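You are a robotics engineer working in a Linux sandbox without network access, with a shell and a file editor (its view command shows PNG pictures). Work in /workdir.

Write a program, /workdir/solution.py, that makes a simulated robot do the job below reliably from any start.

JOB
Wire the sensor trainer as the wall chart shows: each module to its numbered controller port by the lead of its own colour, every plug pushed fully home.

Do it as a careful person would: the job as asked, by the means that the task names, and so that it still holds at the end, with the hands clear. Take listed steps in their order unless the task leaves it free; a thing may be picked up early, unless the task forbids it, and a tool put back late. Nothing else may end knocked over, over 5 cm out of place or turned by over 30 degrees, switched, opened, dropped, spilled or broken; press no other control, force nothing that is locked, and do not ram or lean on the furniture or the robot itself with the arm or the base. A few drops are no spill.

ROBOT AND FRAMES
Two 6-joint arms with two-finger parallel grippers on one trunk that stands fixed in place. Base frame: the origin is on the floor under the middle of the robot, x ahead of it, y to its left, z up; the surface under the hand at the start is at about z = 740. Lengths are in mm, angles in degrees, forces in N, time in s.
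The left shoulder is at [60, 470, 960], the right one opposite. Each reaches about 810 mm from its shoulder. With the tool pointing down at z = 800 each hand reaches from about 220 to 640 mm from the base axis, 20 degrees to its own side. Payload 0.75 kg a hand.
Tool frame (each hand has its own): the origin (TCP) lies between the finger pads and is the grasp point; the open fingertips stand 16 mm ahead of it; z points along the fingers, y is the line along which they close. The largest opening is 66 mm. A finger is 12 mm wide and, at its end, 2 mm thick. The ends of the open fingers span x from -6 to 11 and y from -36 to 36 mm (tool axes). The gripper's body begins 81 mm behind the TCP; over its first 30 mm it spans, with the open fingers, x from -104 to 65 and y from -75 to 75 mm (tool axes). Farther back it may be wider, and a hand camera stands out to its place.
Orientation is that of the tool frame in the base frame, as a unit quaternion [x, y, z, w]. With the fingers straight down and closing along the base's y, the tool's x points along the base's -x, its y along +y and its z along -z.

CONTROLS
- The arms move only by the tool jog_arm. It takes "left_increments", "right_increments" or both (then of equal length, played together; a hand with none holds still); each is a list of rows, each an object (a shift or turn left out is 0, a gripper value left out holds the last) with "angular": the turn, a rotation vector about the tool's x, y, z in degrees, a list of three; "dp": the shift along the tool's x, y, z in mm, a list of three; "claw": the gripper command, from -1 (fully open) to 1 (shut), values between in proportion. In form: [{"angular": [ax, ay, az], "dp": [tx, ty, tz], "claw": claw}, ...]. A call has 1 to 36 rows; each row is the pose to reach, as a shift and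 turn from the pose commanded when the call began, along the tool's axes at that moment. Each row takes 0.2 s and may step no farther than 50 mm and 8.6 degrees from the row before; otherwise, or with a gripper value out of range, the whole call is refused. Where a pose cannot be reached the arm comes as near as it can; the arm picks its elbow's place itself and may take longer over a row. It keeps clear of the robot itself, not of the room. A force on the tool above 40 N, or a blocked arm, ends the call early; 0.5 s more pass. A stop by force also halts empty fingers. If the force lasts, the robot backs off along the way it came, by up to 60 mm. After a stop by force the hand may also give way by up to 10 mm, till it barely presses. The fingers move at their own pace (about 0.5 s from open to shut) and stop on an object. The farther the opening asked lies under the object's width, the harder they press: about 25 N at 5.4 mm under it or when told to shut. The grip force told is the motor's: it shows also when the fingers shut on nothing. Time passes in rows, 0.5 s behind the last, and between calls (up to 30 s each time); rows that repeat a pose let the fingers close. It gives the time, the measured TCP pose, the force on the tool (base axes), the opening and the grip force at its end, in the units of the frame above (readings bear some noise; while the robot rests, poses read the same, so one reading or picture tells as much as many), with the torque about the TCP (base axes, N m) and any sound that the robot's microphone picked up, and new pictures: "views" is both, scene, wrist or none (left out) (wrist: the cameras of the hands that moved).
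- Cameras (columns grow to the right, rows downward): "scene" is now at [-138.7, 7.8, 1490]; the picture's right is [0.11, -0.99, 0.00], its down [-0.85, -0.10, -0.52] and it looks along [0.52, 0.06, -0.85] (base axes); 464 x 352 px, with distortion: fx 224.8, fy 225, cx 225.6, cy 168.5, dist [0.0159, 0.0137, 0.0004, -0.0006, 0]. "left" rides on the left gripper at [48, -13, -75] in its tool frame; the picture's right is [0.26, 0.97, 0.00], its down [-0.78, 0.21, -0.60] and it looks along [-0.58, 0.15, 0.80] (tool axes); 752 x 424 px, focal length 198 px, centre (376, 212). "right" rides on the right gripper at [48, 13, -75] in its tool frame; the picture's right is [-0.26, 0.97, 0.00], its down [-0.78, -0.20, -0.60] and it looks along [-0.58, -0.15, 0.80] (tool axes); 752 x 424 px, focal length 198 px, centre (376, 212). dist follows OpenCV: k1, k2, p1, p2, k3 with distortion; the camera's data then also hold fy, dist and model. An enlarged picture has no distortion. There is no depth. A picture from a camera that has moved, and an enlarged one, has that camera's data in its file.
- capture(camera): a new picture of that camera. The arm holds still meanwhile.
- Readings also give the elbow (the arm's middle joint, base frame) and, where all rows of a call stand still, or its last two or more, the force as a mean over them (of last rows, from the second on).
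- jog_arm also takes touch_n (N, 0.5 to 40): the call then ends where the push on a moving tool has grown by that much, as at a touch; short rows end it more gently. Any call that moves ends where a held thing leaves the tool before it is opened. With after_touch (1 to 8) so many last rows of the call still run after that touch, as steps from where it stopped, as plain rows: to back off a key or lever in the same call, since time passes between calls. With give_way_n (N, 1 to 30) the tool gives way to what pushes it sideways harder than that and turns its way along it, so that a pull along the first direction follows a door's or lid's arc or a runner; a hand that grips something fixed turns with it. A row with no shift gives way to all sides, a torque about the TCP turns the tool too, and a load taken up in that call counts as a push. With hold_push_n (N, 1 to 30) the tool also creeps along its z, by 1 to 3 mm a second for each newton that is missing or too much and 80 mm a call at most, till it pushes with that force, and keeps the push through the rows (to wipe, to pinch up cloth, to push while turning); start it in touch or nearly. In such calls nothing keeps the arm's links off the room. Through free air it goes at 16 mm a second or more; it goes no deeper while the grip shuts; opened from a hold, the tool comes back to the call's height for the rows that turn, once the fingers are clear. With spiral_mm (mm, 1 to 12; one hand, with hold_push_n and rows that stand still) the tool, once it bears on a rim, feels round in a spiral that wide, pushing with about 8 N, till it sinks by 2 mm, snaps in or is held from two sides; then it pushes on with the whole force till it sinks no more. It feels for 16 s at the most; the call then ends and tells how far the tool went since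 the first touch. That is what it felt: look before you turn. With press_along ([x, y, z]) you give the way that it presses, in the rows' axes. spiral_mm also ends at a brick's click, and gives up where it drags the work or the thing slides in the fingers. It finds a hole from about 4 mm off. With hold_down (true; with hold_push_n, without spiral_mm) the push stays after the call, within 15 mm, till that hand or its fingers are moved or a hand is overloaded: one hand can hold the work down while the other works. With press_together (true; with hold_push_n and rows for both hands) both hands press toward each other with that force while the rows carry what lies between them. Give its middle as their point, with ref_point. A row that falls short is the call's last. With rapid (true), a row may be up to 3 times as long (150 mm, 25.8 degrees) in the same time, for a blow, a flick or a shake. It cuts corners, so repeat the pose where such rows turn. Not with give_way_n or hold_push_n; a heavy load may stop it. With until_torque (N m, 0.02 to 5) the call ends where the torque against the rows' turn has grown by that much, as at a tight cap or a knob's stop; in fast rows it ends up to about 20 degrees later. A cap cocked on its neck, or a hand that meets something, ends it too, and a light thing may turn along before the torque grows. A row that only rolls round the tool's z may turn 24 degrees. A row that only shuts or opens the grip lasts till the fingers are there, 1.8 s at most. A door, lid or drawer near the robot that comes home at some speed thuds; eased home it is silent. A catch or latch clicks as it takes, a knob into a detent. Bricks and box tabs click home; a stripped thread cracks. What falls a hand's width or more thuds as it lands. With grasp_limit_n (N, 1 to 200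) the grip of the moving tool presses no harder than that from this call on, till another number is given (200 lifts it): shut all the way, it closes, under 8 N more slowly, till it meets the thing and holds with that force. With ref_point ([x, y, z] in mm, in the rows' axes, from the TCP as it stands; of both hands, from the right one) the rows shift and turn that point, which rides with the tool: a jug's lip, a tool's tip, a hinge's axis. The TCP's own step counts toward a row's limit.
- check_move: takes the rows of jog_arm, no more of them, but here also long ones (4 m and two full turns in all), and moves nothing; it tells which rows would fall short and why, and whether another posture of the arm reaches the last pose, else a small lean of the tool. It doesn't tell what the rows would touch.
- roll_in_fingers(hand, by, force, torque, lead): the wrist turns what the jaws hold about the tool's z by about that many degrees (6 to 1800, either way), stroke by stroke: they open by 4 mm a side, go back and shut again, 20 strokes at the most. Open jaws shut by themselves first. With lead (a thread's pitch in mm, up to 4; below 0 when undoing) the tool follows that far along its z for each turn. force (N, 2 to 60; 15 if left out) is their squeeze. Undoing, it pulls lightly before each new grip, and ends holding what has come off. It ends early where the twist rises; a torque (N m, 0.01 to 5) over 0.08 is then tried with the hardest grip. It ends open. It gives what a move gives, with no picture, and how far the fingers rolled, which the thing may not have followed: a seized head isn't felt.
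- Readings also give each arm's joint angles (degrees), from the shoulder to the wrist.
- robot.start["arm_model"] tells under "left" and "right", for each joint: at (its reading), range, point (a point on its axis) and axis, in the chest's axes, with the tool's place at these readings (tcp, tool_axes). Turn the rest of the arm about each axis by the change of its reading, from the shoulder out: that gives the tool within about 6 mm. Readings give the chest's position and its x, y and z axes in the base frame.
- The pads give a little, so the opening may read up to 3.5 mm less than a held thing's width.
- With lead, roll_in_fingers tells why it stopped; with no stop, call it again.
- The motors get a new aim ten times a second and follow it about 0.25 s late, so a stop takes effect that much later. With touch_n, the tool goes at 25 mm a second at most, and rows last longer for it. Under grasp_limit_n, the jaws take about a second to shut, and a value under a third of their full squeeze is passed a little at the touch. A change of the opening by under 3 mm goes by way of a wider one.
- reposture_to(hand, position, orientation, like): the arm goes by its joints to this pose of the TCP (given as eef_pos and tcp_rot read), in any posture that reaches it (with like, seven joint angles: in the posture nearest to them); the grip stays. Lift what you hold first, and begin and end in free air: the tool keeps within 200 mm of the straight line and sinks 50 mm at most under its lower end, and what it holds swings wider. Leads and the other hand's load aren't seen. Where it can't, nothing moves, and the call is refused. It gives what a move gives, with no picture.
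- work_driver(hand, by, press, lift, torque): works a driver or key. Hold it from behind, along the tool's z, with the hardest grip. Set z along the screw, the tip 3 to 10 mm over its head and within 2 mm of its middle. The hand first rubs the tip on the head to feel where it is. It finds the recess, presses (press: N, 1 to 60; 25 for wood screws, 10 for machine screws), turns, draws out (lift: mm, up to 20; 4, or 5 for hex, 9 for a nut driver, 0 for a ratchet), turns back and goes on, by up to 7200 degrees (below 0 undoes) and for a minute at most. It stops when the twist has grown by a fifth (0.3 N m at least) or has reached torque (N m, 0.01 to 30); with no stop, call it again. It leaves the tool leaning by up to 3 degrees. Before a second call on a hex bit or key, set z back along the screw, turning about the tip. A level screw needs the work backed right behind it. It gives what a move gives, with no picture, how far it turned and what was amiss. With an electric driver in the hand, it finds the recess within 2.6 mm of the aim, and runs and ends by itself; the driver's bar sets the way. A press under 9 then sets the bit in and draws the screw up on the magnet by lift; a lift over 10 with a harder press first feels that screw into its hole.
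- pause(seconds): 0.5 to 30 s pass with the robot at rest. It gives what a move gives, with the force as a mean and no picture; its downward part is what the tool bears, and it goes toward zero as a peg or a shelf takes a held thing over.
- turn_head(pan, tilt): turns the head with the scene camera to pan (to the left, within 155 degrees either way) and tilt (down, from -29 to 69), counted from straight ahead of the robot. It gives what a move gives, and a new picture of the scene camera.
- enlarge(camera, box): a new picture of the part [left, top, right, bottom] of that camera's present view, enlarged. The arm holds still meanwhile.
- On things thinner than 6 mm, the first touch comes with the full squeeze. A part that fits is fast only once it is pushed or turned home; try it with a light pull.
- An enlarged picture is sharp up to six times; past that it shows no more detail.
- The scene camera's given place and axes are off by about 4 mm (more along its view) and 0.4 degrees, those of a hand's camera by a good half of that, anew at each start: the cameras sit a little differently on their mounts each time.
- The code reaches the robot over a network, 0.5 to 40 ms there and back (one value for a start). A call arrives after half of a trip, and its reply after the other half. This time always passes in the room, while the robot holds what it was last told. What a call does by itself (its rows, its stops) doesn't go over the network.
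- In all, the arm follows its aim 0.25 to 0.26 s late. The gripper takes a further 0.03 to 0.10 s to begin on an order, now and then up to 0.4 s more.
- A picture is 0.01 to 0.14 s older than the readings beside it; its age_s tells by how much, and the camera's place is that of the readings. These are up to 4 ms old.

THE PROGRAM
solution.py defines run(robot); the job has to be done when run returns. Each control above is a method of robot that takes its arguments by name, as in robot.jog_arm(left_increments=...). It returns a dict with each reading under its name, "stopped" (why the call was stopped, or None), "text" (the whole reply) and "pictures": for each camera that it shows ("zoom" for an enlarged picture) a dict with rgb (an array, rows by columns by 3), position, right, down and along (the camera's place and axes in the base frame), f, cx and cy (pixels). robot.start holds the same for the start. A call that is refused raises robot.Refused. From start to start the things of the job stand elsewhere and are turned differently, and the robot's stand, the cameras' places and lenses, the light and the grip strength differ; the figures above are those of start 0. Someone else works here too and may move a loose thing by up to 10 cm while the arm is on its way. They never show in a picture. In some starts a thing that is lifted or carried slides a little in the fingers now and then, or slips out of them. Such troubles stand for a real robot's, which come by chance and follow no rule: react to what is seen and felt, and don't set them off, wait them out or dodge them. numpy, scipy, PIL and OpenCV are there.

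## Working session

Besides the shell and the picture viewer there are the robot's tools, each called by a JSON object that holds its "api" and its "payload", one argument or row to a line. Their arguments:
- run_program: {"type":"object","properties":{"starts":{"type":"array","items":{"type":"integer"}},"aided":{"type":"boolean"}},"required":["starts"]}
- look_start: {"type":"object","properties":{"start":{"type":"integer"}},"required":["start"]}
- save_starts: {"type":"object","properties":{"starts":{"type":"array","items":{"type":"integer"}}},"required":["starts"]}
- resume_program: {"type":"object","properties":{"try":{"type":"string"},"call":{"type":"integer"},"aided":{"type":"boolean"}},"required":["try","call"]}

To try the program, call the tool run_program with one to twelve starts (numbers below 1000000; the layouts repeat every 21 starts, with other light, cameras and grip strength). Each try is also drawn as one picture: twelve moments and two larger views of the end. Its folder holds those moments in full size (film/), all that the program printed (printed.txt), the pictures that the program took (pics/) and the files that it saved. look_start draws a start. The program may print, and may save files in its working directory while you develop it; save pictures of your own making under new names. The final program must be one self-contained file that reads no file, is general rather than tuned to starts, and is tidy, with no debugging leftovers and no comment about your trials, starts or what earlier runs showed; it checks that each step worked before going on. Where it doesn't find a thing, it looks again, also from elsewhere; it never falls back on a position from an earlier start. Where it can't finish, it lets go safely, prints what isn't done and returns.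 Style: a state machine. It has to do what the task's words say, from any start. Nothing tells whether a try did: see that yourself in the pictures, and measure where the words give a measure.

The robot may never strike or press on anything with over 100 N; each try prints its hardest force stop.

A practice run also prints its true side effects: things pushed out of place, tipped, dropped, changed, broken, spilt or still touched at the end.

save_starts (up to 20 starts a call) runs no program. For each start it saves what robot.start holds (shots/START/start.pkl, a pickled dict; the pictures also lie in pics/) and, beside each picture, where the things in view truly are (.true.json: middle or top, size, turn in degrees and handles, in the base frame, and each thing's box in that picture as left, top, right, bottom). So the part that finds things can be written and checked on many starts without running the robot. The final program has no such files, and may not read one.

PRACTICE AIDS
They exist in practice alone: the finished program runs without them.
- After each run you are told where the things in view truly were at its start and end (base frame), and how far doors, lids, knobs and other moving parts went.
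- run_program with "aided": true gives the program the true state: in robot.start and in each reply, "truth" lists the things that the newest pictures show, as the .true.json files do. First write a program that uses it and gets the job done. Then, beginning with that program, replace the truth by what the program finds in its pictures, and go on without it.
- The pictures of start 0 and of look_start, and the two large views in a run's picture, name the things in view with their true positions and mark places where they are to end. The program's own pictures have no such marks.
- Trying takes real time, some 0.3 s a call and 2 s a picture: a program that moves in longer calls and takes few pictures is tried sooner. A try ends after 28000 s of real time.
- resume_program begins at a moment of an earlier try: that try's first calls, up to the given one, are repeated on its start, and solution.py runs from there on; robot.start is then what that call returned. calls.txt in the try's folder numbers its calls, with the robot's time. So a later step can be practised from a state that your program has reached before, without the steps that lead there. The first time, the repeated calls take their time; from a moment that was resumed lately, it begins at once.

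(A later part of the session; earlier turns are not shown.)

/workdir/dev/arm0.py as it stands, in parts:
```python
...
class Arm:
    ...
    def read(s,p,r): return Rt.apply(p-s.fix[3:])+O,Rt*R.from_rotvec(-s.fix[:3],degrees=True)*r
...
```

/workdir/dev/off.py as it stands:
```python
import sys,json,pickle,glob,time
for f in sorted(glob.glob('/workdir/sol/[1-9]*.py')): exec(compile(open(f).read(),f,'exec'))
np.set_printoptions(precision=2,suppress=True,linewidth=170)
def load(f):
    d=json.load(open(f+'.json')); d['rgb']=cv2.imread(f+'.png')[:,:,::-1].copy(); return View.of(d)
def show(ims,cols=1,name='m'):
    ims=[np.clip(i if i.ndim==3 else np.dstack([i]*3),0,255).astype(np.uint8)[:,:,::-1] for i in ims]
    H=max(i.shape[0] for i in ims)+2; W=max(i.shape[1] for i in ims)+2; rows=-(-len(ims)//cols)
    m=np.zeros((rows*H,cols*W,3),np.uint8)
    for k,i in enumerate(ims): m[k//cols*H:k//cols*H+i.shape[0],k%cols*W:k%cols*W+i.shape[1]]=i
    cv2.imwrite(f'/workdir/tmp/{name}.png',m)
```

```bash
cd /workdir; cat > dev/g7.py <<'E'
import sys,re,glob,numpy as np
np.set_printoptions(precision=1,suppress=True,linewidth=200)
R=[]
for d in sys.argv[1:]:
    L=open(d+'/printed.txt').read().split('\n')
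    for i,l in enumerate(L):
        if l.startswith('   heel off') and 'settle' in L[i-2]:
            a=[np.array(x.split(),float) for x in re.findall(r'\[([^\]]*)\]',L[i-2])]
            h=np.array(re.findall(r'\[([^\]]*)\]',l)[0].split(),float)
            p=[np.array(x.split(),float) for x in re.findall(r'\[([^\]]*)\]',L[i-1])]
            if p[0][2]>15: continue
            R.append((int(d.split('start')[1]),a[0][1],a[1][2],a[3][2],h[2],p[0][2],p[2][2]))
R=np.array(R)
for s in np.unique(R[:,0]):
    r=R[R[:,0]==s]
    print(int(s),len(r),'errz %.1f..%.1f'%(r[:,2].min(),r[:,2].max()),'Fz',np.sort(r[:,3])[[0,len(r)//2,-1]],'heel',np.sort(r[:,4])[[0,len(r)//2,-1]], 'plugz',np.sort(r[:,5])[[0,len(r)//2,-1]])
print(np.percentile(R[:,4],[1,5,25,50,75,95,99]),np.percentile(R[:,2],[1,5,25,50,75,95,99]),np.percentile(R[:,3],[1,5,25,50,75,95,99]))
o=np.argsort(R[:,3])
for k in np.array_split(o,10): print(R[k].mean(0), R[k].std(0))
E
python3 dev/g7.py runs/017_*; python3 dev/sum.py runs/017_start{106,108,110,111,112,114,118,124} | cut -c1-330
```

```text
106 14 errz 1.1..4.5 Fz [ 2.6  7.6 12. ] heel [1.4 2.7 3.3] plugz [4.9 6.2 7.4]
107 21 errz 0.9..5.2 Fz [ 2.6  6.7 15.3] heel [1.8 2.5 3.1] plugz [5.4 6.3 7. ]
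108 17 errz 0.8..6.6 Fz [ 3.5 10.5 18.6] heel [1.7 2.4 2.9] plugz [4.7 5.5 6.6]
109 19 errz 1.1..4.5 Fz [ 5.   9.  18.6] heel [1.8 2.4 3.2] plugz [6.1 6.7 8. ]
110 16 errz 0.5..5.7 Fz [ 2.9  6.7 13. ] heel [1.8 2.3 2.7] plugz [5.2 6.  6.8]
111 15 errz 0.8..4.7 Fz [ 3.5  7.7 15.9] heel [1.5 2.5 2.9] plugz [6.3 6.8 8.3]
112 19 errz 1.8..7.2 Fz [ 2.5  7.6 12.2] heel [1.5 2.4 3.6] plugz [5.6 6.6 7.2]
114 15 errz 0.8..5.7 Fz [ 2.1  6.8 15.3] heel [1.8 2.6 4. ] plugz [5.5 5.8 6.6]
115 18 errz 1.9..5.2 Fz [ 3.4  8.7 30.1] heel [1.7 2.5 3. ] plugz [4.8 6.7 9.5]
118 18 errz 1.9..6.8 Fz [ 4.   9.3 18.1] heel [1.4 2.7 3. ] plugz [6.  6.4 7.7]
121 18 errz 1.4..4.8 Fz [ 4.2  9.9 21.8] heel [1.4 2.3 3. ] plugz [5.4 6.2 7. ]
124 13 errz 1.8..4.2 Fz [ 3.4 10.7 20.9] heel [1.8 2.7 2.9] plugz [5.2 5.7 6.3]
[1.4 1.7 2.2 2.5 2.8 3.1 3.3] [0.8 1.2 2.4 3.2 4.1 5.  6.6] [ 2.6  3.4  5.8  8.4 11.8 18.6 21.8]
[ 112.4 -109.1    2.3    3.3    2.5    6.4   -0.2] [  5.3 107.6   0.9   0.6   0.6   0.6   0.9]
[ 111.9 -124.7    2.5    4.9    2.3    6.4   -0.1] [  5.4 136.3   1.1   0.3   0.5   0.6   0.7]
[ 113.  -102.     2.9    5.9    2.3    6.4    0.1] [  4.9 154.9   1.1   0.3   0.4   0.5   0.6]
[110.8 -63.3   3.3   6.7   2.4   6.5   0.1] [  3.3 176.7   1.3   0.2   0.4   0.7   0.6]
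[111.9 -92.    3.3   7.8   2.4   6.7   0.4] [  4.2 156.9   0.9   0.4   0.4   1.    0.5]
[114.   14.1   3.7   8.9   2.5   6.4   0.2] [  5.1 161.9   1.2   0.4   0.4   1.    0.7]
[112.  139.5   3.1  10.5   2.5   6.2   0. ] [  5.4 184.6   0.9   0.3   0.5   0.7   0.4]
[114.   39.4   3.2  11.8   2.7   6.1  -0. ] [  6.4 193.4   1.    0.4   0.4   0.9   0.6]
[111.5 165.    4.1  14.1   2.4   6.2   0.2] [  5.  128.2   0.9   1.    0.3   0.5   0.5]
[115.8 257.3   4.2  19.2   2.5   6.    0.2] [ 5.1 65.6  1.2  3.6  0.4  0.7  0.7]
== runs/017_start106
 **CALIBRATE@10
blu 33>-18 #1 L22 e0.0 @26 t=24.0 p0.91 p0.88 heel(0.6,-1.3,2.7) h0.64/22.1 r0 h0.62/22.6 hole(0.8,-0.2) c1.25 c0.98 m1.13 IN(7.2,0.3,0.0) <snap> P12:14.3
red 151>54 #1 L22 e0.0 @54 t=56.2 p0.84 p0.82 heel(1.1,-0.3,2.8) h0.67/22.8 r0 h0.68/21.8 hole(0.6,-0.1) c1.53 c0.81 m1.01 IN(7.2,0.4,-0.2) <snap> P12:15.2
blu 86>170 #1 L22 e0.0 @82 t=86.8 p0.88 p0.80 heel(1.4,-2.0,2.7) h0.68/22.4 r0 h0.72/22.4 hole(0.4,-0.4) c0.31 m0.35 IN(3.7,0.1,0.2) <snap> P12:15.0
gre -33>90 #1 L22 e0.0 @106 t=112.8 p0.86 p0.84 heel(-3.0,-1.2,3.0) p0.81 heel(-0.7,-0.4,2.5) h0.65/22.3 r0 h0.61/21.7 hole(0.0,-0.2) c1.29 c0.95 m0.60 IN(5.0,0.8,-0.2) <snap> P12:15.4
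yel 269>18 #1 L18 e0.8 @136 t=146.6 p0.86 p0.79 heel(-1.1,0.3,3.1) h0.62/16.6 r0 h0.67/17.0 hole(0.3,0.2) c2.17 c0.58 m0.38 IN(7.6,0.7,-0.1) <snap> P12:14.5
yel 319>245 #1 L22 e0.0 @164 t=179.0 p0.77 p0.79 heel(-1.1,-0.6,3.0) h0.57/22.4 r0 h0.55/22.8 hole(0.2,-0.6) c1.00 m1.16 IN(3.7,0.5,0.2) <snap> P12:15.0
red 204>320 #1 L22 e0.2 @188 t=206.1 p0.87 p0.79 heel(-0.7,-1.4,2.7) h0.66/23.4 r0 h0.60/23.7 hole(0.1,-0.8) c0.39 m1.84 IN(4.2,0.1,-0.2) <snap> P12:15.2
ora -151>-54 #1 R22 e0.1 @212 t=232.4 p0.86 p0.78 heel(0.7,-0.6,2.0) h0.69/23.3 r0 h0.63/23.0 hole(-0.2,0.6) c0.79 m0.27 IN(4.0,-0.2,0.4) <snap> P12:13.5 P16:13.8 <None stopped stopped in row 5 (right hand): the arm was blocked; the commanded p> P20:15.3
gre -85>-170 #1 R22 e0.0 @238 t=263.4 p0.77 p0.79 heel(0.7,2.5,2.8) p0.81 heel(-1.5,0.8,2.4) h0.54/22.1 r0 h0.60/23.8 hole(-0.1,0.4) c3.19 c1.03 m1.39 IN(5.5,-0.0,0.7) <snap> P12:13.3 P16:15.4
whi -269>-90 #1 R22 e0.0 @269 t=299.0 p0.93 p0.82 heel(-0.2,0.0,1.4) h0.61/23.3 r0 h0.69/21.0 hole(-0.0,0.5) c1.37 c0.64 m0.82 IN(7.9,0.1,0.3) <snap> P12:14.0 P16:14.4
whi -322>-245 #1 R22 e0.0 @298 t=333.2 p0.89 p0.85 heel(0.8,0.9,2.2) h0.61/22.1 r0 h0.64/21.2 hole(-0.2,0.5) c0.92 m1.40 IN(5.9,0.4,1.1) <snap> P12:13.8 P16:14.0
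ora -206>-320 #1 R22 e0.0 @323 t=360.8 p0.87 p0.81 heel(-2.5,-1.5,3.3) h0.56/23.2 r0 h0.53/24.6 hole(-0.1,0.6) c0.45 m0.55 IN(3.8,0.5,0.0) <snap> P12:13.2 P16:13.7 P20:14.0 **REPORT@349
['  seat 320 True 13.9 0.66;  seat 54 True 13.9 0.66;  seat -320 True 14.0 0.69;  seat -54 True 14.0 0.73;  seat 245 True 13.8 0.63;  seat 18 True 13.9 0.66;  seat -170 True 14.0 0.67;  seat 90 True 13.7 0.60;  seat 170 True 13.8 0.65;  seat -18 True 13.7 0.71;  seat -245 True 14.3 0.76;  seat -90 True 15.3 0.79;']
== runs/017_start108
 **CALIBRATE@10
blu 33>-18 #1 L22 e0.0 @26 t=23.1 p0.86 p0.77 heel(0.3,-0.5,1.7) h0.65/22.3 r0 h0.68/22.5 hole(0.3,-0.0) c0.99 m0.35 IN(6.3,-0.2,0.6) <snap> P12:14.7
red 151>54 #1 L22 e0.0 @50 t=50.8 p0.87 p0.76 heel(2.6,-1.9,2.3) p0.76 heel(1.1,-0.7,2.5) h0.69/21.7 r0 h0.66/22.0 hole(-0.1,0.0) c0.93 m0.97 IN(5.2,0.1,0.9) <snap> P12:14.5
blu 86>170 #1 L22 e0.0 @76 t=78.7 p0.86 p0.87 heel(0.8,-1.8,2.7) h0.67/24.2 r0 h0.70/24.8 hole(-0.1,-0.2) c0.15 m1.07 IN(3.9,0.1,0.8) <snap> P12:14.1
gre -33>90 #1 L22 e0.0 @100 t=104.4 p0.86 p0.75 heel(-0.6,-1.6,2.6) h0.62/23.2 r0 h0.63/23.2 hole(0.0,0.0) c0.71 m0.67 IN(5.3,-0.2,0.9) <snap> P12:14.8
yel 269>18 #1 L18 e0.6 @124 t=132.0 p0.87 p0.81 heel(0.8,0.3,2.7) h0.67/18.0 r0 h0.70/19.7 hole(0.1,0.1) c0.82 m0.31 IN(7.0,0.3,1.2) <snap> P12:14.1
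yel 320>245 #1 L22 e0.0 @148 t=159.7 p0.84 p0.81 heel(-1.1,-3.5,2.3) p0.76 heel(-0.6,-1.5,1.9) h0.59/24.3 r0 h0.58/21.4 hole(-0.0,-0.3) c0.84 m0.29 IN(4.8,0.3,0.6) <snap> P12:14.9
red 205>320 #1 L22 e0.0 @174 t=189.2 p0.85 p0.79 heel(0.9,-2.7,2.9) p0.81 heel(-0.8,-2.2,2.8) p0.83 heel(-1.1,-1.0,2.8) h0.59/25.9 r0 h0.55/22.8 hole(-0.1,-0.3) c1.05 m0.29 IN(3.9,0.2,1.0) <snap> P12:14.6
ora -151>-54 #1 R27 e8.0 @202 t=218.8 p0.90 p0.87 heel(0.6,1.0,2.3) h0.52/26.5 r30 h0.52/28.1 hole(0.0,-0.2) c0.99 m1.10 IN(4.1,0.0,-0.5) <snap> P12:13.2 <None stopped stopped in row 6 (right hand): the arm was blocked; the commanded p> P16:13.1
gre -85>-170 #1 L27 e16.1 @227 t=250.0 p0.85 p0.76 heel(2.6,0.3,2.3) p0.78 heel(0.9,-0.6,2.5) h0.65/28.6 r-30 h0.69/29.1 hole(-0.0,0.0) c0.20 m1.36 IN(0.2,-2.9,0.0) **BACK_OFF@246 h0.68/27.4 hole(0.1,0.3) c0.43 m0.98 IN(5.2,-0.4,1.5) <snap> P12:14.6
whi -269>-90 #1 R22 e3.1 @262 t=293.6 p0.90 p0.89 heel(0.6,0.1,1.7) h0.66/21.5 r20 h0.66/20.8 hole(-0.0,0.1) c1.30 c0.45 m1.27 IN(6.2,-0.6,0.2) <snap> P12:14.2
whi -321>-245 #1 R22 e0.0 @290 t=327.9 p0.92 p0.87 heel(1.1,2.0,1.7) h0.67/23.1 r0 h0.62/23.5 hole(-0.1,0.1) c0.53 m0.68 IN(5.0,-0.1,0.2) <snap> P12:13.6 P16:19.8
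ora -205>-320 #1 R22 e0.0 @315 t=356.5 p0.88 p0.82 heel(0.2,0.9,2.4) h0.55/22.3 r0 h0.53/22.9 hole(0.2,-0.1) c0.72 m0.19 IN(4.2,-0.3,0.4) <snap> P12:15.5 **REPORT@339
['  seat 320 True 13.5 0.57;  seat 54 True 13.6 0.69;  seat -320 True 14.0 0.69;  seat -54 True 13.4 0.70;  seat 245 True 13.6 0.63;  seat 18 True 13.3 0.59;  seat -170 True 13.6 0.70;  seat 90 True 13.6 0.66;  seat 170 True 13.4 0.65;  seat -18 True 13.2 0.67;  seat -245 True 14.4 0.80;  seat -90 True 15.2 0.71;']
== runs/017_start110
 **CALIBRATE@10
blu 33>-18 #1 L22 e0.0 @26 t=24.3 p0.96 p0.85 heel(-1.5,-1.0,2.5) h0.62/24.9 r0 h0.61/21.9 hole(0.1,-0.2) c0.13 m1.14 IN(8.5,0.6,0.6) <snap> P12:14.8
red 151>54 #1 L22 e0.0 @50 t=51.2 p0.88 p0.81 heel(0.2,-2.0,2.3) h0.65/21.5 r0 h0.65/21.4 hole(0.1,-0.1) c0.34 m1.29 IN(5.5,0.2,-0.1) <snap> P12:15.3
blu 86>170 #1 L22 e0.0 @74 t=77.0 p0.87 p0.84 heel(1.0,-1.7,2.0) h0.64/23.2 r0 h0.59/22.8 hole(0.2,-0.2) c0.95 m0.45 IN(4.6,0.1,0.2) <snap> P12:15.2
gre -33>90 #1 L22 e0.0 @98 t=102.9 p0.83 p0.78 heel(-1.6,-1.4,1.8) h0.62/20.8 r0 h0.57/19.5 hole(-0.1,-0.1) c0.92 m1.00 IN(6.0,0.4,0.5) <snap> P12:14.9
yel 269>18 #1 L18 e1.2 @122 t=129.8 p0.89 p0.83 heel(0.1,-1.7,2.4) h0.67/18.8 r0 h0.71/18.1 hole(-0.1,0.2) c0.19 m0.83 IN(4.7,0.4,-0.2) <snap> P12:15.4
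yel 319>245 #1 L22 e0.0 @146 t=157.1 p0.82 p0.78 heel(-2.9,0.3,2.6) p0.78 heel(1.7,0.3,1.8) h0.59/23.7 r0 h0.62/22.6 hole(0.3,-0.1) c1.31 c1.74 c1.27 m1.16 IN(4.2,0.5,0.3) <snap> P12:15.5
red 205>320 #1 L22 e0.4 @180 t=195.0 p0.88 p0.87 heel(-0.9,-1.0,2.6) h0.55/22.4 r0 h0.55/24.6 hole(-0.1,-0.1) c1.22 c0.64 m0.50 IN(3.6,-0.0,0.3) <snap> P12:14.2
ora -151>-54 #1 R27 e2.1 @208 t=225.2 p0.92 p0.84 heel(3.6,2.8,1.9) p0.88 heel(-0.5,0.5,2.6) h0.66/25.4 r10 h0.67/25.3 hole(-0.5,-1.0) c1.21 c0.46 m2.17 IN(0.7,1.8,-2.8) **BACK_OFF@232 h0.64/25.3 hole(-0.6,-0.7) c1.01 m0.27 IN(6.8,-1.6,-0.4) <snap> P12:14.0 P16:14.5 <None stopped stopped in row 1 (right hand): the arm was blocke
gre -85>-170 #1 R22 e9.5 @248 t=272.7 p0.86 p0.80 heel(-0.2,3.1,2.3) p0.84 heel(-0.5,2.3,2.0) p0.87 heel(-0.0,-0.3,2.6) h0.58/20.8 r0 h0.54/20.6 hole(-0.6,-1.8) c0.89 m0.94 IN(4.7,-1.1,0.9) <snap> P12:13.1 P16:13.8 P20:15.9
whi -269>-90 #1 R22 e0.7 @278 t=308.2 p0.90 p0.94 heel(0.8,1.1,2.1) h0.57/20.8 r10 h0.61/21.2 hole(-0.1,-0.8) c0.60 m1.50 IN(4.9,-1.6,0.4) <snap> P12:12.9 P16:13.2 <None stopped stopped in row 4 (right hand): the arm was blocked; the commanded p> P20:12.9
whi -322>-245 #1 R22 e0.0 @304 t=339.9 p0.94 p0.87 heel(0.0,1.3,2.1) h0.63/22.9 r0 h0.60/22.7 hole(-0.3,-1.4) c0.86 m1.06 IN(3.4,-1.5,-0.3) <snap> P12:13.4 P16:13.8 P20:14.7
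ora -203>-320 #1 R22 e0.0 @330 t=369.6 p0.90 p0.86 heel(-1.2,-1.1,2.7) h0.61/23.5 r0 h0.54/23.3 hole(-0.6,-0.8) c0.66 m0.52 IN(6.0,-0.6,0.8) <snap> P12:13.4 P16:13.7 P20:14.0 **REPORT@356
['  seat 320 True 13.4 0.63;  seat 54 True 13.4 0.64;  seat -320 True 13.9 0.65;  seat -54 True 13.7 0.60;  seat 245 True 13.4 0.64;  seat 18 True 13.4 0.58;  seat -170 True 13.9 0.66;  seat 90 True 13.6 0.65;  seat 170 True 13.7 0.62;  seat -18 True 13.4 0.68;  seat -245 True 14.1 0.79;  seat -90 True 15.1 0.65;']
== runs/017_start111
 **CALIBRATE@10
blu 33>-18 #1 L22 e0.0 @26 t=24.1 p0.85 p0.79 heel(-0.1,-1.3,2.6) h0.68/23.0 r0 h0.65/23.0 hole(0.1,0.6) c0.42 m0.23 IN(6.6,0.8,1.7) <snap> P12:14.7
red 152>54 #1 L22 e0.0 @50 t=51.1 p0.85 p0.80 heel(0.3,-1.0,2.5) h0.63/22.5 r0 h0.60/22.2 hole(0.0,0.4) c0.55 m1.22 IN(4.3,0.6,1.0) <snap> P12:14.6
blu 86>170 #1 L22 e0.0 @74 t=77.1 p0.86 p0.80 heel(2.1,-1.8,2.1) h0.68/25.6 r0 h0.61/23.6 hole(-0.1,0.5) c0.22 m0.30 IN(4.5,0.5,1.0) <snap> P12:15.2
gre -33>90 #1 L22 e0.0 @98 t=103.2 p0.89 p0.75 heel(1.7,-2.5,1.9) p0.69 heel(-1.4,-0.8,2.9) h0.62/24.1 r0 h0.63/20.7 hole(-0.1,0.6) c1.03 m1.12 IN(5.0,0.4,1.1) <snap> P12:14.7
yel 270>18 #1 L18 e1.1 @124 t=131.8 p0.89 p0.72 heel(0.4,0.5,2.6) h0.65/18.4 r0 h0.74/18.0 hole(0.1,0.6) c0.27 m0.36 IN(6.7,0.8,1.4) <snap> P12:14.6
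yel 319>245 #1 L22 e0.0 @148 t=159.3 p0.79 p0.73 heel(-1.9,-3.1,2.6) p0.77 heel(-0.4,-1.7,2.2) h0.53/24.9 r0 h0.60/22.5 hole(-0.1,0.4) c1.08 m0.37 IN(4.4,0.5,0.6) <snap> P12:15.3
red 205>320 #1 L22 e0.0 @174 t=188.4 p0.82 p0.78 heel(0.2,-2.1,2.8) h0.61/23.1 r0 h0.55/23.6 hole(-0.5,0.0) c0.69 m0.24 IN(4.2,0.3,0.8) <snap> P12:14.5
ora -151>-54 #1 R22 e25.5 @198 t=214.8 p0.84 p0.78 heel(0.1,2.0,2.6) h0.67/23.3 r0 **LAY_DOWN@206
gre -85>-170 #1 L27 e8.8 @212 t=237.4 p0.88 p0.80 heel(0.4,-0.2,2.5) h0.66/26.1 r-30 h0.65/25.7 hole(-0.1,0.5) c1.21 c0.55 m0.69 IN(5.3,0.7,1.0) <snap> P12:15.0
ora -119>-54 #2 L22 e0.0 @240 t=272.2 p0.77 p0.69 heel(-1.7,-0.6,2.1) h0.58/19.2 r0 h0.45/25.7 hole(0.1,0.8) c1.25 c0.56 m3.09 IN(-0.5,-2.0,-2.4) **BACK_OFF@261 h0.44/25.2 hole(-0.1,0.7) c0.86 m2.37 IN(-0.2,-2.1,-0.7) **BACK_OFF@269 h0.44/25.6 hole(0.0,0.7) c0.74 m1.11 IN(0.9,-0.8,-0.6) **BACK_OFF@277 h0.49/23.2 hole(-0.3,0.6) c
whi -269>-90 #1 R27 e8.5 @292 t=333.1 p0.91 p0.84 heel(0.2,0.3,2.0) h0.68/27.4 r30 h0.68/28.1 hole(0.4,0.5) c0.50 m0.89 IN(4.5,0.2,-0.4) <snap> P12:13.9 P16:14.9
whi -322>-245 #1 R22 e0.0 @317 t=364.2 p0.87 p0.86 heel(-0.3,1.1,1.5) h0.77/22.4 r0 h0.69/22.0 hole(0.3,1.5) c0.42 m0.71 IN(6.5,-0.1,0.4) <snap> P12:14.9
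ora -203>-320 #1 R22 e0.0 @341 t=392.6 p0.82 p0.79 heel(-1.5,1.9,2.6) h0.79/23.0 r0 h0.72/22.8 hole(0.2,1.0) c0.50 m1.15 IN(6.3,0.1,0.6) <snap> P12:14.6 **REPORT@365
['  seat 320 True 14.0 0.62;  seat 54 True 13.7 0.60;  seat -320 True 14.2 0.66;  seat -54 True 13.8 0.72;  seat 245 True 13.9 0.69;  seat 18 True 13.8 0.67;  seat -170 True 13.9 0.57;  seat 90 True 13.8 0.64;  seat 170 True 13.9 0.62;  seat -18 True 13.7 0.67;  seat -245 True 14.3 0.76;  seat -90 True 15.6 0.67;']
== runs/017_start112
 **CALIBRATE@10
blu 33>-18 #1 L22 e0.7 @26 t=23.5 p0.79 p0.79 heel(-1.7,-0.4,3.6) p0.82 heel(0.2,-2.4,1.9) p0.77 heel(0.2,-1.4,2.4) h0.61/21.0 r-10 h0.57/19.3 hole(-0.2,0.2) c0.42 m0.27 IN(5.2,0.6,0.3) <snap> P12:15.1
red 151>54 #1 L22 e0.0 @54 t=54.5 p0.87 p0.73 heel(1.0,-1.8,2.7) h0.59/22.9 r0 h0.59/21.4 hole(0.1,0.1) c0.63 m0.77 IN(5.4,0.5,-0.1) <snap> P12:15.2
blu 87>170 #1 L22 e0.0 @78 t=80.8 p0.75 p0.76 heel(1.9,-1.6,2.8) h0.65/24.8 r0 h0.63/22.1 hole(0.2,0.5) c0.83 m0.69 IN(5.7,0.3,-0.0) <snap> P12:15.1
gre -33>90 #1 L22 e0.0 @102 t=106.8 p0.80 p0.72 heel(1.6,-1.7,2.2) h0.67/22.2 r0 h0.63/22.1 hole(0.1,0.1) c1.00 m1.20 IN(4.6,0.6,0.2) <snap> P12:15.4
yel 269>18 #1 L18 e0.7 @126 t=133.8 p0.78 p0.74 heel(0.6,-0.1,3.1) h0.68/18.5 r0 h0.66/18.0 hole(-0.1,0.2) c1.30 c1.54 c0.21 m0.82 IN(5.2,1.2,0.4) <snap> P12:15.2
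yel 319>245 #1 L22 e0.0 @158 t=170.4 p0.75 p0.73 heel(1.2,-2.2,2.2) h0.52/23.3 r0 h0.61/20.9 hole(0.2,0.3) c0.61 m0.21 IN(4.6,0.6,0.8) <snap> P12:15.1
red 205>320 #1 L22 e0.0 @182 t=197.1 p0.83 p0.80 heel(1.7,-2.4,2.4) p0.73 heel(-0.1,-0.8,2.7) h0.57/22.2 r0 h0.55/22.0 hole(0.4,0.3) c0.93 m0.39 IN(4.0,0.3,0.6) <snap> P12:14.6
ora -151>-54 #1 R27 e4.7 @208 t=224.8 p0.83 p0.86 heel(1.5,2.2,2.6) h0.64/27.9 r20 h0.59/27.9 hole(0.4,0.2) c1.71 c0.34 m0.87 IN(4.2,-0.6,0.5) <snap> P12:13.8 P16:13.9 <None stopped stopped in row 3 (right hand): the arm was blocked; the commanded p> P20:13.8
gre -85>-170 #1 L27 e26.0 @238 t=260.6 p0.90 p0.76 heel(1.9,0.7,2.9) h0.67/26.3 r-30 **LAY_DOWN@246
gre -89>-170 #2 R22 e0.8 @252 t=282.9 p0.84 p0.76 heel(-0.1,2.5,2.4) p0.80 heel(-1.8,2.3,3.2) p0.78 heel(2.0,0.8,2.3) h0.62/24.1 r0 h0.57/23.6 hole(-0.2,0.3) c0.73 m0.76 IN(4.6,-0.3,0.4) <snap> P12:14.1
whi -269>-90 #1 R27 e1.8 @280 t=314.9 p0.93 p0.83 heel(2.0,-0.4,2.3) h0.68/27.6 r10 h0.71/27.4 hole(0.4,0.3) c0.52 m0.62 IN(6.2,-1.0,1.1) <snap> P12:13.1 P16:14.1
whi -322>-245 #1 R22 e0.0 @305 t=345.1 p0.87 p0.88 heel(0.4,2.2,2.1) p0.88 heel(0.9,2.0,1.5) h0.61/22.4 r0 h0.62/21.8 hole(0.1,0.4) c0.21 m0.87 IN(5.7,-0.6,0.6) <snap> P12:13.4 P16:16.9
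ora -205>-320 #1 R22 e0.0 @332 t=374.9 p0.88 p0.77 heel(-0.5,2.1,2.8) h0.61/24.2 r0 h0.55/26.3 hole(0.1,0.3) c0.30 m0.98 IN(4.0,0.0,0.6) <snap> P12:14.3 **REPORT@356
['  seat 320 True 14.0 0.67;  seat 54 True 13.8 0.64;  seat -320 True 14.1 0.69;  seat -54 True 13.5 0.71;  seat 245 True 13.9 0.58;  seat 18 True 13.5 0.78;  seat -170 True 13.8 0.68;  seat 90 True 13.1 0.51;  seat 170 True 13.7 0.64;  seat -18 True 12.9 0.71;  seat -245 True 14.5 0.85;  seat -90 True 15.1 0.67;']
== runs/017_start114
 **CALIBRATE@10
blu 33>-18 #1 L22 e0.7 @26 t=24.1 p0.88 p0.81 heel(0.7,-1.5,3.1) h0.76/21.2 r-10 h0.73/21.6 hole(0.0,-0.1) c0.88 m0.93 IN(5.0,-0.1,0.4) <snap> P12:14.4
red 151>54 #1 L22 e0.0 @50 t=52.5 p0.85 p0.72 heel(0.6,-1.3,3.1) h0.61/23.0 r0 h0.64/23.2 hole(0.1,0.1) c0.54 m1.05 IN(4.5,-0.3,-0.3) <snap> P12:14.1
blu 86>170 #1 L22 e0.0 @74 t=79.6 p0.81 p0.80 heel(-0.7,-1.1,3.0) h0.66/26.4 r0 h0.62/26.5 hole(-0.0,0.2) c0.18 m0.41 IN(4.6,0.2,-0.4) <snap> P12:12.0 P16:15.2
gre -33>90 #1 L22 e0.3 @99 t=106.7 p0.81 p0.71 heel(-3.6,-0.7,4.0) p0.70 heel(0.6,-0.8,2.1) h0.68/22.7 r0 h0.60/23.7 hole(-0.2,0.0) c0.36 m0.87 IN(7.0,0.3,-0.0) <snap> P12:14.4
yel 269>18 #1 L22 e0.0 @125 t=136.1 p0.90 p0.71 heel(1.5,0.2,2.1) h0.69/29.4 r0 h0.63/24.5 hole(-0.0,0.1) c1.23 c0.69 m0.61 IN(7.3,-0.3,-0.4) <snap> P12:14.8
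yel 319>245 #1 L22 e0.0 @153 t=168.3 p0.84 p0.70 heel(-0.3,-0.6,3.2) h0.54/25.6 r0 h0.59/26.8 hole(0.1,0.4) c0.45 m0.54 IN(2.7,0.0,-0.4) **BACK_OFF@170 h0.57/26.5 hole(0.3,0.2) c0.29 m0.91 IN(3.1,-0.4,-0.0) <snap> P12:13.1 P16:18.3
red 205>320 #1 L22 e0.0 @186 t=204.4 p0.79 p0.74 heel(-1.7,0.4,2.5) h0.72/24.5 r0 h0.68/24.0 hole(0.1,0.5) c1.21 c0.61 m0.24 IN(2.5,0.1,-0.3) **BACK_OFF@207 h0.65/24.4 hole(0.1,0.1) c0.39 m0.05 IN(3.1,-0.2,-0.0) <snap> P12:15.1
ora -151>-54 #1 R22 e0.0 @222 t=243.1 p0.88 p0.80 heel(3.6,1.6,2.3) p0.82 heel(-3.1,1.4,2.8) p0.84 heel(-1.2,0.8,2.6) h0.65/22.9 r0 h0.65/22.1 hole(-0.4,-0.3) c0.45 m1.25 IN(7.5,-0.5,0.3) <snap> P12:14.0 P16:14.4
gre -85>-170 #1 R22 e0.0 @251 t=276.3 p0.80 p0.82 heel(-1.5,0.9,2.9) h0.66/19.9 r0 h0.56/20.2 hole(0.1,-0.3) c0.24 m0.89 IN(6.7,-0.2,-0.1) <snap> P12:14.6
whi -269>-90 #1 R22 e0.0 @275 t=303.8 p0.91 p0.89 heel(0.2,0.7,1.8) h0.64/22.4 r0 h0.74/20.8 hole(-0.1,0.2) c0.87 m1.41 IN(6.6,-0.5,-0.1) <snap> P12:13.9 P16:15.2
whi -322>-245 #1 R22 e0.0 @300 t=333.4 p0.86 p0.84 heel(0.5,1.3,1.8) h0.65/23.3 r0 h0.66/24.4 hole(0.2,-0.5) c0.48 m0.77 IN(6.0,-0.8,0.6) <snap> P12:14.8
ora -206>-320 #1 R22 e0.0 @324 t=359.6 p0.84 p0.86 heel(-0.9,-1.2,2.5) h0.59/22.7 r0 h0.53/23.9 hole(0.0,-0.5) c1.70 c0.21 m0.16 IN(3.6,0.1,-0.0) <snap> P12:16.1 **REPORT@352
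['  seat 320 True 14.2 0.64;  seat 54 True 13.7 0.66;  seat -320 True 14.3 0.68;  seat -54 True 13.5 0.67;  seat 245 True 13.7 0.62;  seat 18 True 13.4 0.60;  seat -170 True 14.3 0.62;  seat 90 True 13.5 0.66;  seat 170 True 13.4 0.63;  seat -18 True 13.2 0.72;  seat -245 True 13.9 0.83;  seat -90 True 15.2 0.63;']
== runs/017_start118
 **CALIBRATE@10
blu 33>-18 #1 L22 e0.0 @26 t=23.5 p0.88 p0.85 heel(-0.9,-0.8,2.9) h0.66/21.7 r0 h0.65/23.6 hole(0.6,0.5) c1.39 c0.67 m0.05 IN(6.0,-0.1,1.4) <snap> P12:14.1
red 151>54 #1 L22 e0.0 @54 t=55.0 p0.90 p0.82 heel(3.2,-2.0,2.4) p0.83 heel(1.7,-1.0,2.5) h0.59/22.9 r0 h0.66/21.6 hole(0.3,0.6) c0.63 m0.51 IN(7.7,-0.2,0.8) <snap> P12:15.2
blu 86>170 #1 L22 e0.0 @80 t=82.7 p0.83 p0.79 heel(3.2,-2.1,2.9) p0.86 heel(0.6,-2.9,3.0) p0.82 heel(-0.9,-1.2,2.6) h0.61/24.5 r0 h0.58/21.2 hole(0.2,0.8) c0.18 m1.15 IN(5.1,-0.1,0.3) <snap> P12:16.1
gre -33>90 #1 L22 e0.0 @108 t=113.0 p0.89 p0.79 heel(0.2,-0.8,2.8) h0.62/22.6 r0 h0.59/22.0 hole(0.3,1.0) c2.29 c3.42 c0.44 m1.40 IN(5.6,0.4,0.3) P12:12.7 <snap> P16:15.2
yel 269>18 #1 L18 e0.7 @141 t=150.8 p0.84 p0.87 heel(0.5,-0.4,2.9) h0.63/17.0 r0 h0.69/18.1 hole(0.4,0.9) c0.47 m0.87 IN(7.9,0.2,0.8) <snap> P12:15.4
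yel 320>245 #1 L22 e0.0 @165 t=178.3 p0.82 p0.83 heel(-2.2,-2.4,2.8) p0.85 heel(0.1,-1.8,2.6) h0.61/23.5 r0 h0.69/22.6 hole(-0.3,1.1) c2.05 c0.41 m0.49 IN(3.5,0.5,0.3) <snap> P12:14.7
red 205>320 #1 L22 e0.0 @195 t=211.8 p0.85 p0.85 heel(-0.2,-2.3,3.0) p0.85 heel(-0.8,-1.6,2.9) h0.63/21.8 r0 h0.59/25.7 hole(-0.8,0.5) c0.87 m0.79 IN(4.7,0.4,1.4) <snap> P12:14.3
ora -151>-54 #1 R27 e14.4 @221 t=239.8 p0.87 p0.82 heel(-1.0,0.7,2.7) h0.60/26.4 r30 h0.52/26.8 hole(0.0,-0.1) c0.59 m0.65 IN(3.6,-0.4,-0.4) <snap> P12:13.5 <None stopped stopped in row 6 (right hand): the arm was blocked; the commanded p> P16:14.1
gre -85>-170 #1 L27 e12.9 @246 t=271.4 p0.89 p0.81 heel(1.1,-0.5,2.5) h0.72/25.1 r-30 h0.71/24.9 hole(0.5,0.2) c0.30 m0.47 IN(4.5,-0.5,1.7) <snap> P12:15.1
whi -269>-90 #1 R27 e6.6 @270 t=302.4 p0.92 p0.87 heel(1.7,1.1,1.7) h0.59/27.2 r20 h0.59/28.2 hole(-0.3,0.1) c1.27 c0.67 m1.53 IN(5.2,-0.5,-0.4) <snap> P12:13.3 P16:15.8
whi -322>-245 #1 R22 e0.0 @299 t=337.8 p0.92 p0.86 heel(1.4,2.7,2.2) p0.80 heel(0.8,1.3,1.4) h0.64/23.7 r0 h0.59/24.8 hole(-0.4,0.2) c0.86 m0.27 IN(4.2,-0.6,-0.3) <snap> P12:13.8 P16:15.6
ora -205>-320 #1 R22 e0.0 @326 t=368.7 p0.87 p0.79 heel(0.1,-0.2,1.8) h0.55/22.7 r0 h0.54/26.0 hole(-0.3,0.3) c0.26 m1.21 IN(3.6,-0.3,-1.0) <snap> P12:13.0 P16:13.5 P20:14.4 **REPORT@352
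['  seat 320 True 14.2 0.65;  seat 54 True 13.8 0.67;  seat -320 True 14.2 0.68;  seat -54 True 13.6 0.71;  seat 245 True 13.2 0.62;  seat 18 True 13.8 0.76;  seat -170 True 13.9 0.70;  seat 90 True 13.7 0.67;  seat 170 True 13.8 0.66;  seat -18 True 13.3 0.63;  seat -245 True 14.5 0.76;  seat -90 True 15.2 0.75;']
== runs/017_start124
 **CALIBRATE@10
blu 33>-18 #1 L22 e0.0 @26 t=24.3 p0.90 p0.79 heel(1.3,-0.7,1.8) h0.67/21.3 r0 h0.70/21.2 hole(0.1,-0.4) c0.60 m0.32 IN(6.4,-0.0,0.4) <snap> P12:14.8
red 151>54 #1 L22 e0.0 @50 t=51.6 p0.90 p0.79 heel(-0.0,-0.9,2.6) h0.70/24.5 r0 h0.63/24.6 hole(0.0,0.0) c0.71 m0.81 IN(5.1,0.4,-0.0) <snap> P12:14.0
blu 86>170 #1 L22 e0.0 @74 t=77.9 p0.83 p0.77 heel(0.0,-1.3,2.7) h0.64/22.9 r0 h0.58/22.1 hole(0.1,0.1) c0.72 m0.52 IN(5.4,-0.0,-0.3) <snap> P12:15.5
gre -33>90 #1 L22 e0.0 @98 t=103.8 p0.84 p0.80 heel(-1.5,-1.9,2.7) h0.63/23.5 r0 h0.58/20.9 hole(0.1,-0.3) c1.06 m1.40 IN(5.2,-0.1,-0.1) <snap> P12:15.8
yel 269>18 #1 L18 e0.7 @123 t=132.6 p0.84 p0.73 heel(0.4,-1.1,2.8) h0.63/18.4 r0 h0.65/18.4 hole(0.0,-0.1) c0.83 m1.58 IN(4.9,0.4,-0.4) <snap> P12:15.3
yel 319>245 #1 L22 e0.0 @147 t=160.4 p0.84 p0.78 heel(0.9,-3.0,2.8) p0.81 heel(-1.6,0.8,2.9) h0.59/22.8 r0 h0.61/22.0 hole(0.2,0.0) c1.33 c0.51 m0.35 IN(5.5,0.4,-0.3) <snap> P12:16.0
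red 204>320 #1 L22 e0.1 @177 t=193.3 p0.80 p0.79 heel(-0.8,-1.5,2.6) h0.67/24.1 r0 h0.58/27.4 hole(0.1,0.0) c0.27 m0.85 IN(3.4,-0.1,0.2) <snap> P12:15.1
ora -151>-54 #1 R22 e0.7 @201 t=219.3 p0.82 p0.77 heel(1.8,0.8,2.8) h0.69/24.8 r10 h0.67/23.4 hole(0.3,0.0) c1.23 c0.95 m1.12 IN(6.5,-0.5,0.1) <snap> P12:13.9 P16:13.9 <None stopped stopped in row 3 (right hand): the arm was blocked; the commanded p> P20:14.1
gre -85>-170 #1 R22 e1.0 @231 t=255.0 p0.91 p0.78 heel(0.4,0.4,2.8) h0.64/19.2 r0 h0.61/19.4 hole(0.0,-0.2) c2.63 c0.33 m0.33 IN(7.5,-0.3,-0.2) <snap> P12:14.2
whi -269>-90 #1 R22 e0.0 @259 t=287.8 p0.92 p0.83 heel(0.8,0.9,2.0) h0.62/23.1 r0 h0.67/23.9 hole(0.0,0.1) c1.42 c0.58 m1.24 IN(4.3,-0.3,0.8) <snap> P12:11.7 P16:12.1 <None stopped stopped in row 4 (right hand): the arm was blocked; the commanded p> P20:15.2
whi -322>-245 #1 R22 e0.0 @289 t=322.9 p0.89 p0.84 heel(-1.4,0.3,2.3) h0.67/22.5 r0 h0.62/22.9 hole(-0.2,0.6) c0.76 m0.61 IN(4.2,-0.5,-0.2) <snap> P12:13.2 P16:17.0
ora -204>-320 #1 R22 e0.0 @314 t=350.9 p0.92 p0.88 heel(-1.0,0.1,2.8) h0.70/24.6 r0 h0.59/24.7 hole(-0.3,0.1) c0.59 m1.06 IN(3.7,-0.4,0.4) <snap> P12:13.3 P16:19.1 **REPORT@339
['  seat 320 True 13.4 0.62;  seat 54 True 12.6 0.68;  seat -320 True 14.2 0.76;  seat -54 True 13.5 0.78;  seat 245 True 13.8 0.65;  seat 18 True 13.3 0.67;  seat -170 True 13.8 0.68;  seat 90 True 13.7 0.61;  seat 170 True 13.6 0.71;  seat -18 True 13.5 0.72;  seat -245 True 14.1 0.85;  seat -90 True 15.0 0.88;']
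```

```bash
cd /workdir; awk '/^203 AIM/,/^220 APPROACH/' runs/017_start115/printed.txt | cut -c1-300; echo; awk '/^193 APPROACH/,/^236 APPROACH/' runs/017_start121/printed.txt | cut -c1-300 | grep -v -e locate -e learn
```

```text
203 AIM 223.8 yellow its module
   held 0.60 [-0.81  1.09 15.63] tilt 22.0 yaw 0.9 tip [-25.85   1.53  25.73]
   hole [ 0.   -1.4  -0.09] tip [-13.79  -0.35   0.23]
204 ENTER 223.8 yellow its module
   205 settle left [-40.31 242.05  47.67] err [0.52 0.37 0.86] [ 0.17 -0.28 -0.06] F [-4.8  1.   2. ] gap 10.8 [-0.03  0.12 -0.07  0.81  0.11 -0.67]
   creep -7 [-0.12 -0.36  0.66] across 0.58
   creep -4.5 [-0.17 -0.77 -0.61] across 0.99
   creep -2 [ 0.17  0.19 -0.06] across 0.17
   mouth [-0.16  1.14  0.65] across 1.27 [-5.2  0.7  1.9]
   210 press left [-29.15 243.05  42.81] err [2.81 0.05 1.42] [-0.1  -0.47 -0.1 ] F [-8.1  1.3 -1.2] gap 10.6
   entered [4.59 0.27 0.98]
210 PUSH 230.8 yellow its module
   211 press left [-19.52 242.83  43.01] err [ 0.21 -0.22  0.2 ] [ 0.07 -0.05 -0.23] F [-20.    1.5  -1.4] gap 10.6
   push 12 tip [14.23 -0.07  1.21]
   212 press left [-15.38 243.14  44.32] err [4.36 0.09 1.51] [-0.16 -0.87 -0.27] F [-17.1   0.2  -6.1] gap 10.6
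   push 16 tip [18.57  0.16  3.  ]
   213 press left [-15.05 243.15  44.43] err [4.69 0.1  1.62] [-0.13 -0.76 -0.38] F [-22.9   0.2  -6.1] gap 10.6
   push 20 tip [18.87  0.11  3.05]
   held 0.59 [-0.38  1.02 16.29] tilt 26.7 yaw 0.1 tip [-24.5    1.06  28.43]
215 RELEASE 235.7 yellow its module
   217 move left [-69.61 243.37 145.23] err [-0.98 -0.82 -1.76] [ 0.17  0.38 -0.19] F [ 3.4 -0.7 -3.1] gap 17.6
217 SURVEY 238.9 yellow its module
   locate 16 14 14 [ 0.06 -0.01  0.37 -3.3  -0.31  0.25]
   locate 20 19 19 [-0.01 -0.02  0.28 -1.2  -0.42  0.09]
  plugs [('red', -68, 204, 24, 1.19), ('orange', -70, -203, 0, 1.23), ('orange', -70, -151, 0, 1.22), ('green', -69, -86, -24, 1.21), ('white', -69, -269, 0, 1.18), ('white', -68, -321, 0, 1.17)] [506.34 129.76 751.99]
  seat 54 True 13.6 0.72;  seat 245 True 12.4 0.67;  seat 18 True 13.8 0.72;  seat 90 True 13.8 0.69;  seat 170 True 13.0 0.63;  seat -18 True 13.6 0.69;
220 CHOOSE 240.6
  task Socket(colour='red', name='its module', y=320, wired=False, half_in=None, tries=1) [-67.93 204.19   6.  ] left 22 effort 0.0
220 APPROACH 240.6 red its module

193 APPROACH 207.4 yellow its module
   194 move left [-81.4  305.53  64.32] err [-1.88  0.36  1.38] [-0.08  0.08 -0.01] F [ 1.8 -0.3  2.1] gap 17.6
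   plug 0.82 [-69.56 318.92   5.49] [0.58 0.81 0.03] moved [-0.08 -0.07 -0.51]
196 GRASP 211.6 yellow its module
   197 settle left [-69.78 315.39  19.92] err [ 1.76 -0.77  3.59] [ 0.35 -0.44 -0.3 ] F [-10.5  -1.   16.6] gap 17.2 [-0.31  0.53  0.02  0.52 -0.32 -0.38]
   plug 0.72 [-70.12 317.96   6.16] [0.58 0.81 0.03] moved [-0.56 -0.95  0.66]
   heel off [ 2.21 -2.47  2.23]
   199 settle left [-72.2  313.92  20.02] err [ 1.45 -1.77  4.8 ] [ 0.38 -0.26 -0.55] F [-14.2  -2.9  21.8] gap 16.4 [-0.49  0.77  0.05 -0.08 -0.64  0.37]
   plug 0.83 [-69.5  318.74   5.43] [0.58 0.81 0.03] moved [ 0.62  0.77 -0.73]
   heel off [-1.5  -1.59  3.01]
   202 move left [-69.94 314.71  46.5 ] err [ 0.34  0.49 -1.63] [-0.04 -0.03 -0.01] F [-1.  1. -5.] gap 10.4
   held 0.65 [-0.32  0.96 13.88] tilt 17.7 yaw 0.5 tip [-26.04   1.21  22.1 ]
203 CARRY 217.9 yellow its module
   seating 0.0 0
   204 settle left [-44.58 243.38  41.02] err [ 0.96 -0.77 -0.11] [ 0.25  0.05 -0.07] F [-5.7 -0.1  1.3] gap 10.4 [-0.25 -0.16  0.29  0.83 -0.23 -0.88]
205 AIM 222.0 yellow its module
   held 0.56 [-1.01  1.2  15.39] tilt 15.0 yaw 0.3 tip [-27.09   1.33  22.39]
   hole [ 0.   -0.19 -0.01] tip [-12.56  -0.46  -0.79]
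206 ENTER 222.0 yellow its module
   207 settle left [-38.64 242.73  47.66] err [ 0.04  0.1  -0.35] [-0.05  0.02 -0.05] F [-5.4 -0.3  3.3] gap 10.4 [ 0.06 -0.06  0.01 -0.19  0.04  0.26]
   creep -7 [-0.1   0.59 -0.  ] across 0.60
   creep -4.5 [ 0.52 -0.04  0.2 ] across 0.49
   creep -2 [-0.27  0.23  0.15] across 0.27
   mouth [-0.01  0.51  0.32] across 0.59 [-4.8  0.2  1.8]
   212 press left [-27.01 244.31  43.34] err [3.08 1.11 0.7 ] [-0.3  -0.56 -0.08] F [-7.6  0.2 -3.3] gap 10.6
   entered [5.1  0.48 1.06]
212 PUSH 229.0 yellow its module
   213 press left [-19.52 244.35  44.14] err [-1.4   0.04  0.8 ] [-0.22 -0.23 -0.26] F [-22.8  -0.1   0.1] gap 10.6
   push 12 tip [12.66  0.33  1.98]
   214 press left [-13.01 244.67  45.8 ] err [5.1  0.36 2.46] [-0.22 -1.38 -0.26] F [-18.1   0.2  -4.9] gap 10.6
   push 16 tip [19.44  0.65  4.28]
   215 press left [ -7.4  245.31  47.36] err [10.72  1.    4.02] [-0.08 -2.3  -0.46] F [-13.7  -0.5 -11.6] gap 10.6
   push 20 tip [25.27  1.2   6.38]
   held 0.65 [ 0.16  0.99 15.75] tilt 27.2 yaw 0.1 tip [-23.86   1.05  28.09]
217 RELEASE 233.7 yellow its module
   219 move left [-58.39 245.53 150.32] err [ 0.13  0.33 -0.2 ] [-0.13 -0.11 -0.03] F [ 6.1 -0.4 -1.4] gap 17.6
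219 SURVEY 236.8 yellow its module
  plugs [('red', -68, 204, 24, 1.22), ('green', -68, -85, -24, 1.25), ('orange', -70, -151, 0, 1.22), ('orange', -70, -203, 0, 1.22), ('white', -68, -269, 0, 1.19), ('white', -69, -321, 0, 1.17)] [498.43 197.82 758.04]
  seat 54 True 13.6 0.67;  seat 245 True 8.6 0.65;  seat 18 True 13.9 0.71;  seat 90 True 13.8 0.76;  seat 170 True 13.7 0.70;  seat -18 True 13.9 0.78;
222 CHOOSE 238.6
  task Socket(colour='yellow', name='its module', y=245, wired=False, half_in=Pose(pos=array([-18.41, 244.25,  27.99]), rot=Rotation.from_matrix(array([[ 1.  , -0.05,  0.02],
                            [ 0.05,  1.  ,  0.  ],
                            [-0.02,  0.  ,  1.  ]]))), tries=2) [-18.41 244.25  27.99] left 18 effort 0.6
222 APPROACH 238.6 yellow its module
   223 move left [-34.94 244.43  84.21] err [-0.54  0.95 -1.02] [ 0.19  0.09 -0.11] F [1.6 0.5 2.8] gap 17.6
   plug 0.81 [-17.97 244.46  27.8 ] [1.   0.01 0.01] moved [ 0.44  0.21 -0.19]
225 GRASP 242.1 yellow its module
   226 settle left [-21.4  245.78  39.45] err [-0.26  1.36  0.74] [ 0.22 -0.08 -0.01] F [-4.6  1.6  3. ] gap 17.6 [ 0.09  0.17 -0.12  0.53  0.   -0.33]
   plug 0.75 [-17.65 244.47  26.95] [1.   0.01 0.04] moved [ 0.32  0.01 -0.86]
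   heel off [-0.82  1.4   1.14]
   held 0.64 [ 0.38  0.83 11.97] tilt 16.8 yaw -0.4 tip [-25.46   0.63  19.77]
229 PUSH 245.7 yellow its module
   heard snap stopped None 
   230 press left [-15.9  243.95  39.54] err [ 0.52 -0.39  0.95] [ 0.08 -0.3  -0.3 ] F [-22.5   0.6   1.5] gap 10.6
   push 12 tip [14.58 -0.43  1.04]
231 RELEASE 248.4 yellow its module
   233 move left [-67.69 245.   140.91] err [-0.83  0.74 -1.84] [ 0.05 -0.22  0.23] F [ 7.6 -0.9 -2.2] gap 17.6
233 SURVEY 251.5 yellow its module
  plugs [('red', -68, 204, 24, 1.23), ('green', -69, -85, -24, 1.24), ('orange', -70, -203, 0, 1.22), ('orange', -70, -151, 0, 1.22), ('white', -69, -269, 0, 1.21), ('white', -68, -321, 0, 1.17)] [498.58 197.79 758.04]
  seat 54 True 14.0 0.71;  seat 245 True 13.4 0.61;  seat 18 True 13.8 0.67;  seat 90 True 13.9 0.65;  seat 170 True 13.6 0.71;  seat -18 True 13.7 0.72;
236 CHOOSE 253.3
  task Socket(colour='red', name='its module', y=320, wired=False, half_in=None, tries=1) [-68.28 203.53   6.  ] left 18 effort 0.6
236 APPROACH 253.3 red its module
```

```bash
cd /workdir; cat > dev/g8.py <<'E'
import sys,re
for d in sys.argv[1:]:
    S={}
    for l in open(d+'/printed.txt'):
        if l.startswith('  seat'):
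            for y,w,x,s in re.findall(r'seat (\S+) (\w+) (\S+) (\S+);',l):
                S.setdefault(int(y),[]).append(x if w=='True' else '(%s)'%x)
    print(d)
    for y,v in S.items():
        f=[float(x) for x in v if x[0]!='(']
        if f and (min(f)<13.15 or max(f)-min(f)>0.9): print('  ',y,' '.join(v))
E
python3 dev/g8.py runs/017_*; cat dev/g6.py; ls runs/017_start124/pics | tail -8; ls runs/017_start124/film
```

```text
runs/017_start106
runs/017_start107
runs/017_start108
   -18 13.8 13.9 13.7 13.7 13.5 13.6 13.5 13.5 13.4 13.4 13.1 13.2
   -54 14.1 13.5 13.1 13.3 13.4
runs/017_start109
   245 (10.0) 13.3 13.3 13.3 13.2 12.9 12.9 13.0
runs/017_start110
runs/017_start111
runs/017_start112
   -18 13.7 13.8 13.6 13.7 13.3 13.5 13.5 13.4 13.6 13.1 13.5 13.0 12.9
   90 14.2 13.9 14.1 13.9 14.0 13.7 13.7 13.8 13.7 13.1
runs/017_start114
   54 13.2 13.7 13.7 13.7 13.9 13.4 13.5 13.3 13.4 13.1 13.7
runs/017_start115
   170 13.4 13.2 13.3 13.4 13.1 13.0 13.0 12.9 13.0 12.8 13.0 12.9 12.8
   245 12.4 12.4 12.4 12.5 12.4 12.4 12.5 12.7
runs/017_start118
   245 13.3 13.3 13.2 13.2 13.2 13.1 13.2
runs/017_start121
   -18 14.2 14.3 14.2 14.2 13.9 13.8 13.8 13.9 13.7 13.7 13.7 13.9 13.5 13.6 13.3 13.3
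   245 8.6 13.4 13.6 13.5 13.3 13.5 13.6 13.6 13.4
   320 12.9 13.0 12.8 13.1 12.9 12.9 12.8
runs/017_start124
   54 12.9 12.9 13.0 12.9 12.9 12.8 12.6 12.7 12.5 12.7 12.6
exec(open('/workdir/dev/off.py').read())
SO=[('red',320),('red',54),('yellow',245),('yellow',18),('blue',170),('blue',-18),('green',-170),('green',90),('white',-245),('white',-90),('orange',-320),('orange',-54)]
import io,contextlib
for d in sys.argv[1:]:
    vs,tp,tq=pickle.load(open(d+'/wall.pkl','rb'))
    TR=Pose(tp,Rotation.from_quat(tq)); wall=Wall([View(*v) for v in vs])
    num=lambda f:int(f.split('/')[-1].split('_')[0])
    zs=[f[:-5] for f in sorted(glob.glob(d+'/pics/*_zoom.json'),key=num)][-2:]
    V=[]
    for f,s in zip(zs,(1,-1)):
        v=load(f).moved(TR.inv()); pv=np.array([0,180.*s,0])
        with contextlib.redirect_stdout(io.StringIO()): V.append(v.moved(correction(wall.locate(v,pv,np.array([.2,.2,2,6,6,.5]))[0],pv)))
    for sp in ([2,2,5,.3,.3],[.3,.5,5,.2,.05],[.1,.5,5,.2,.02]):
      for g in (10,13):
        out=[]
        for c,y in SO:
            p,sh=fit_plug(V[y<0],c,entering(np.array([0,y,28.]),g),np.array(sp)); out.append('%5.1f/%.2f'%(p.apply(TIP)[0],sh))
        print(d[-7:],g,' '.join(out),sp)
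362_right.json
362_right.png
363_zoom.json
363_zoom.png
376_zoom.json
376_zoom.png
377_zoom.json
377_zoom.png
00_0s.png
01_24s.png
02_43s.png
03_68s.png
04_95s.png
05_116s.png
06_145s.png
07_170s.png
08_212s.png
09_262s.png
10_308s.png
11_379s.png
```

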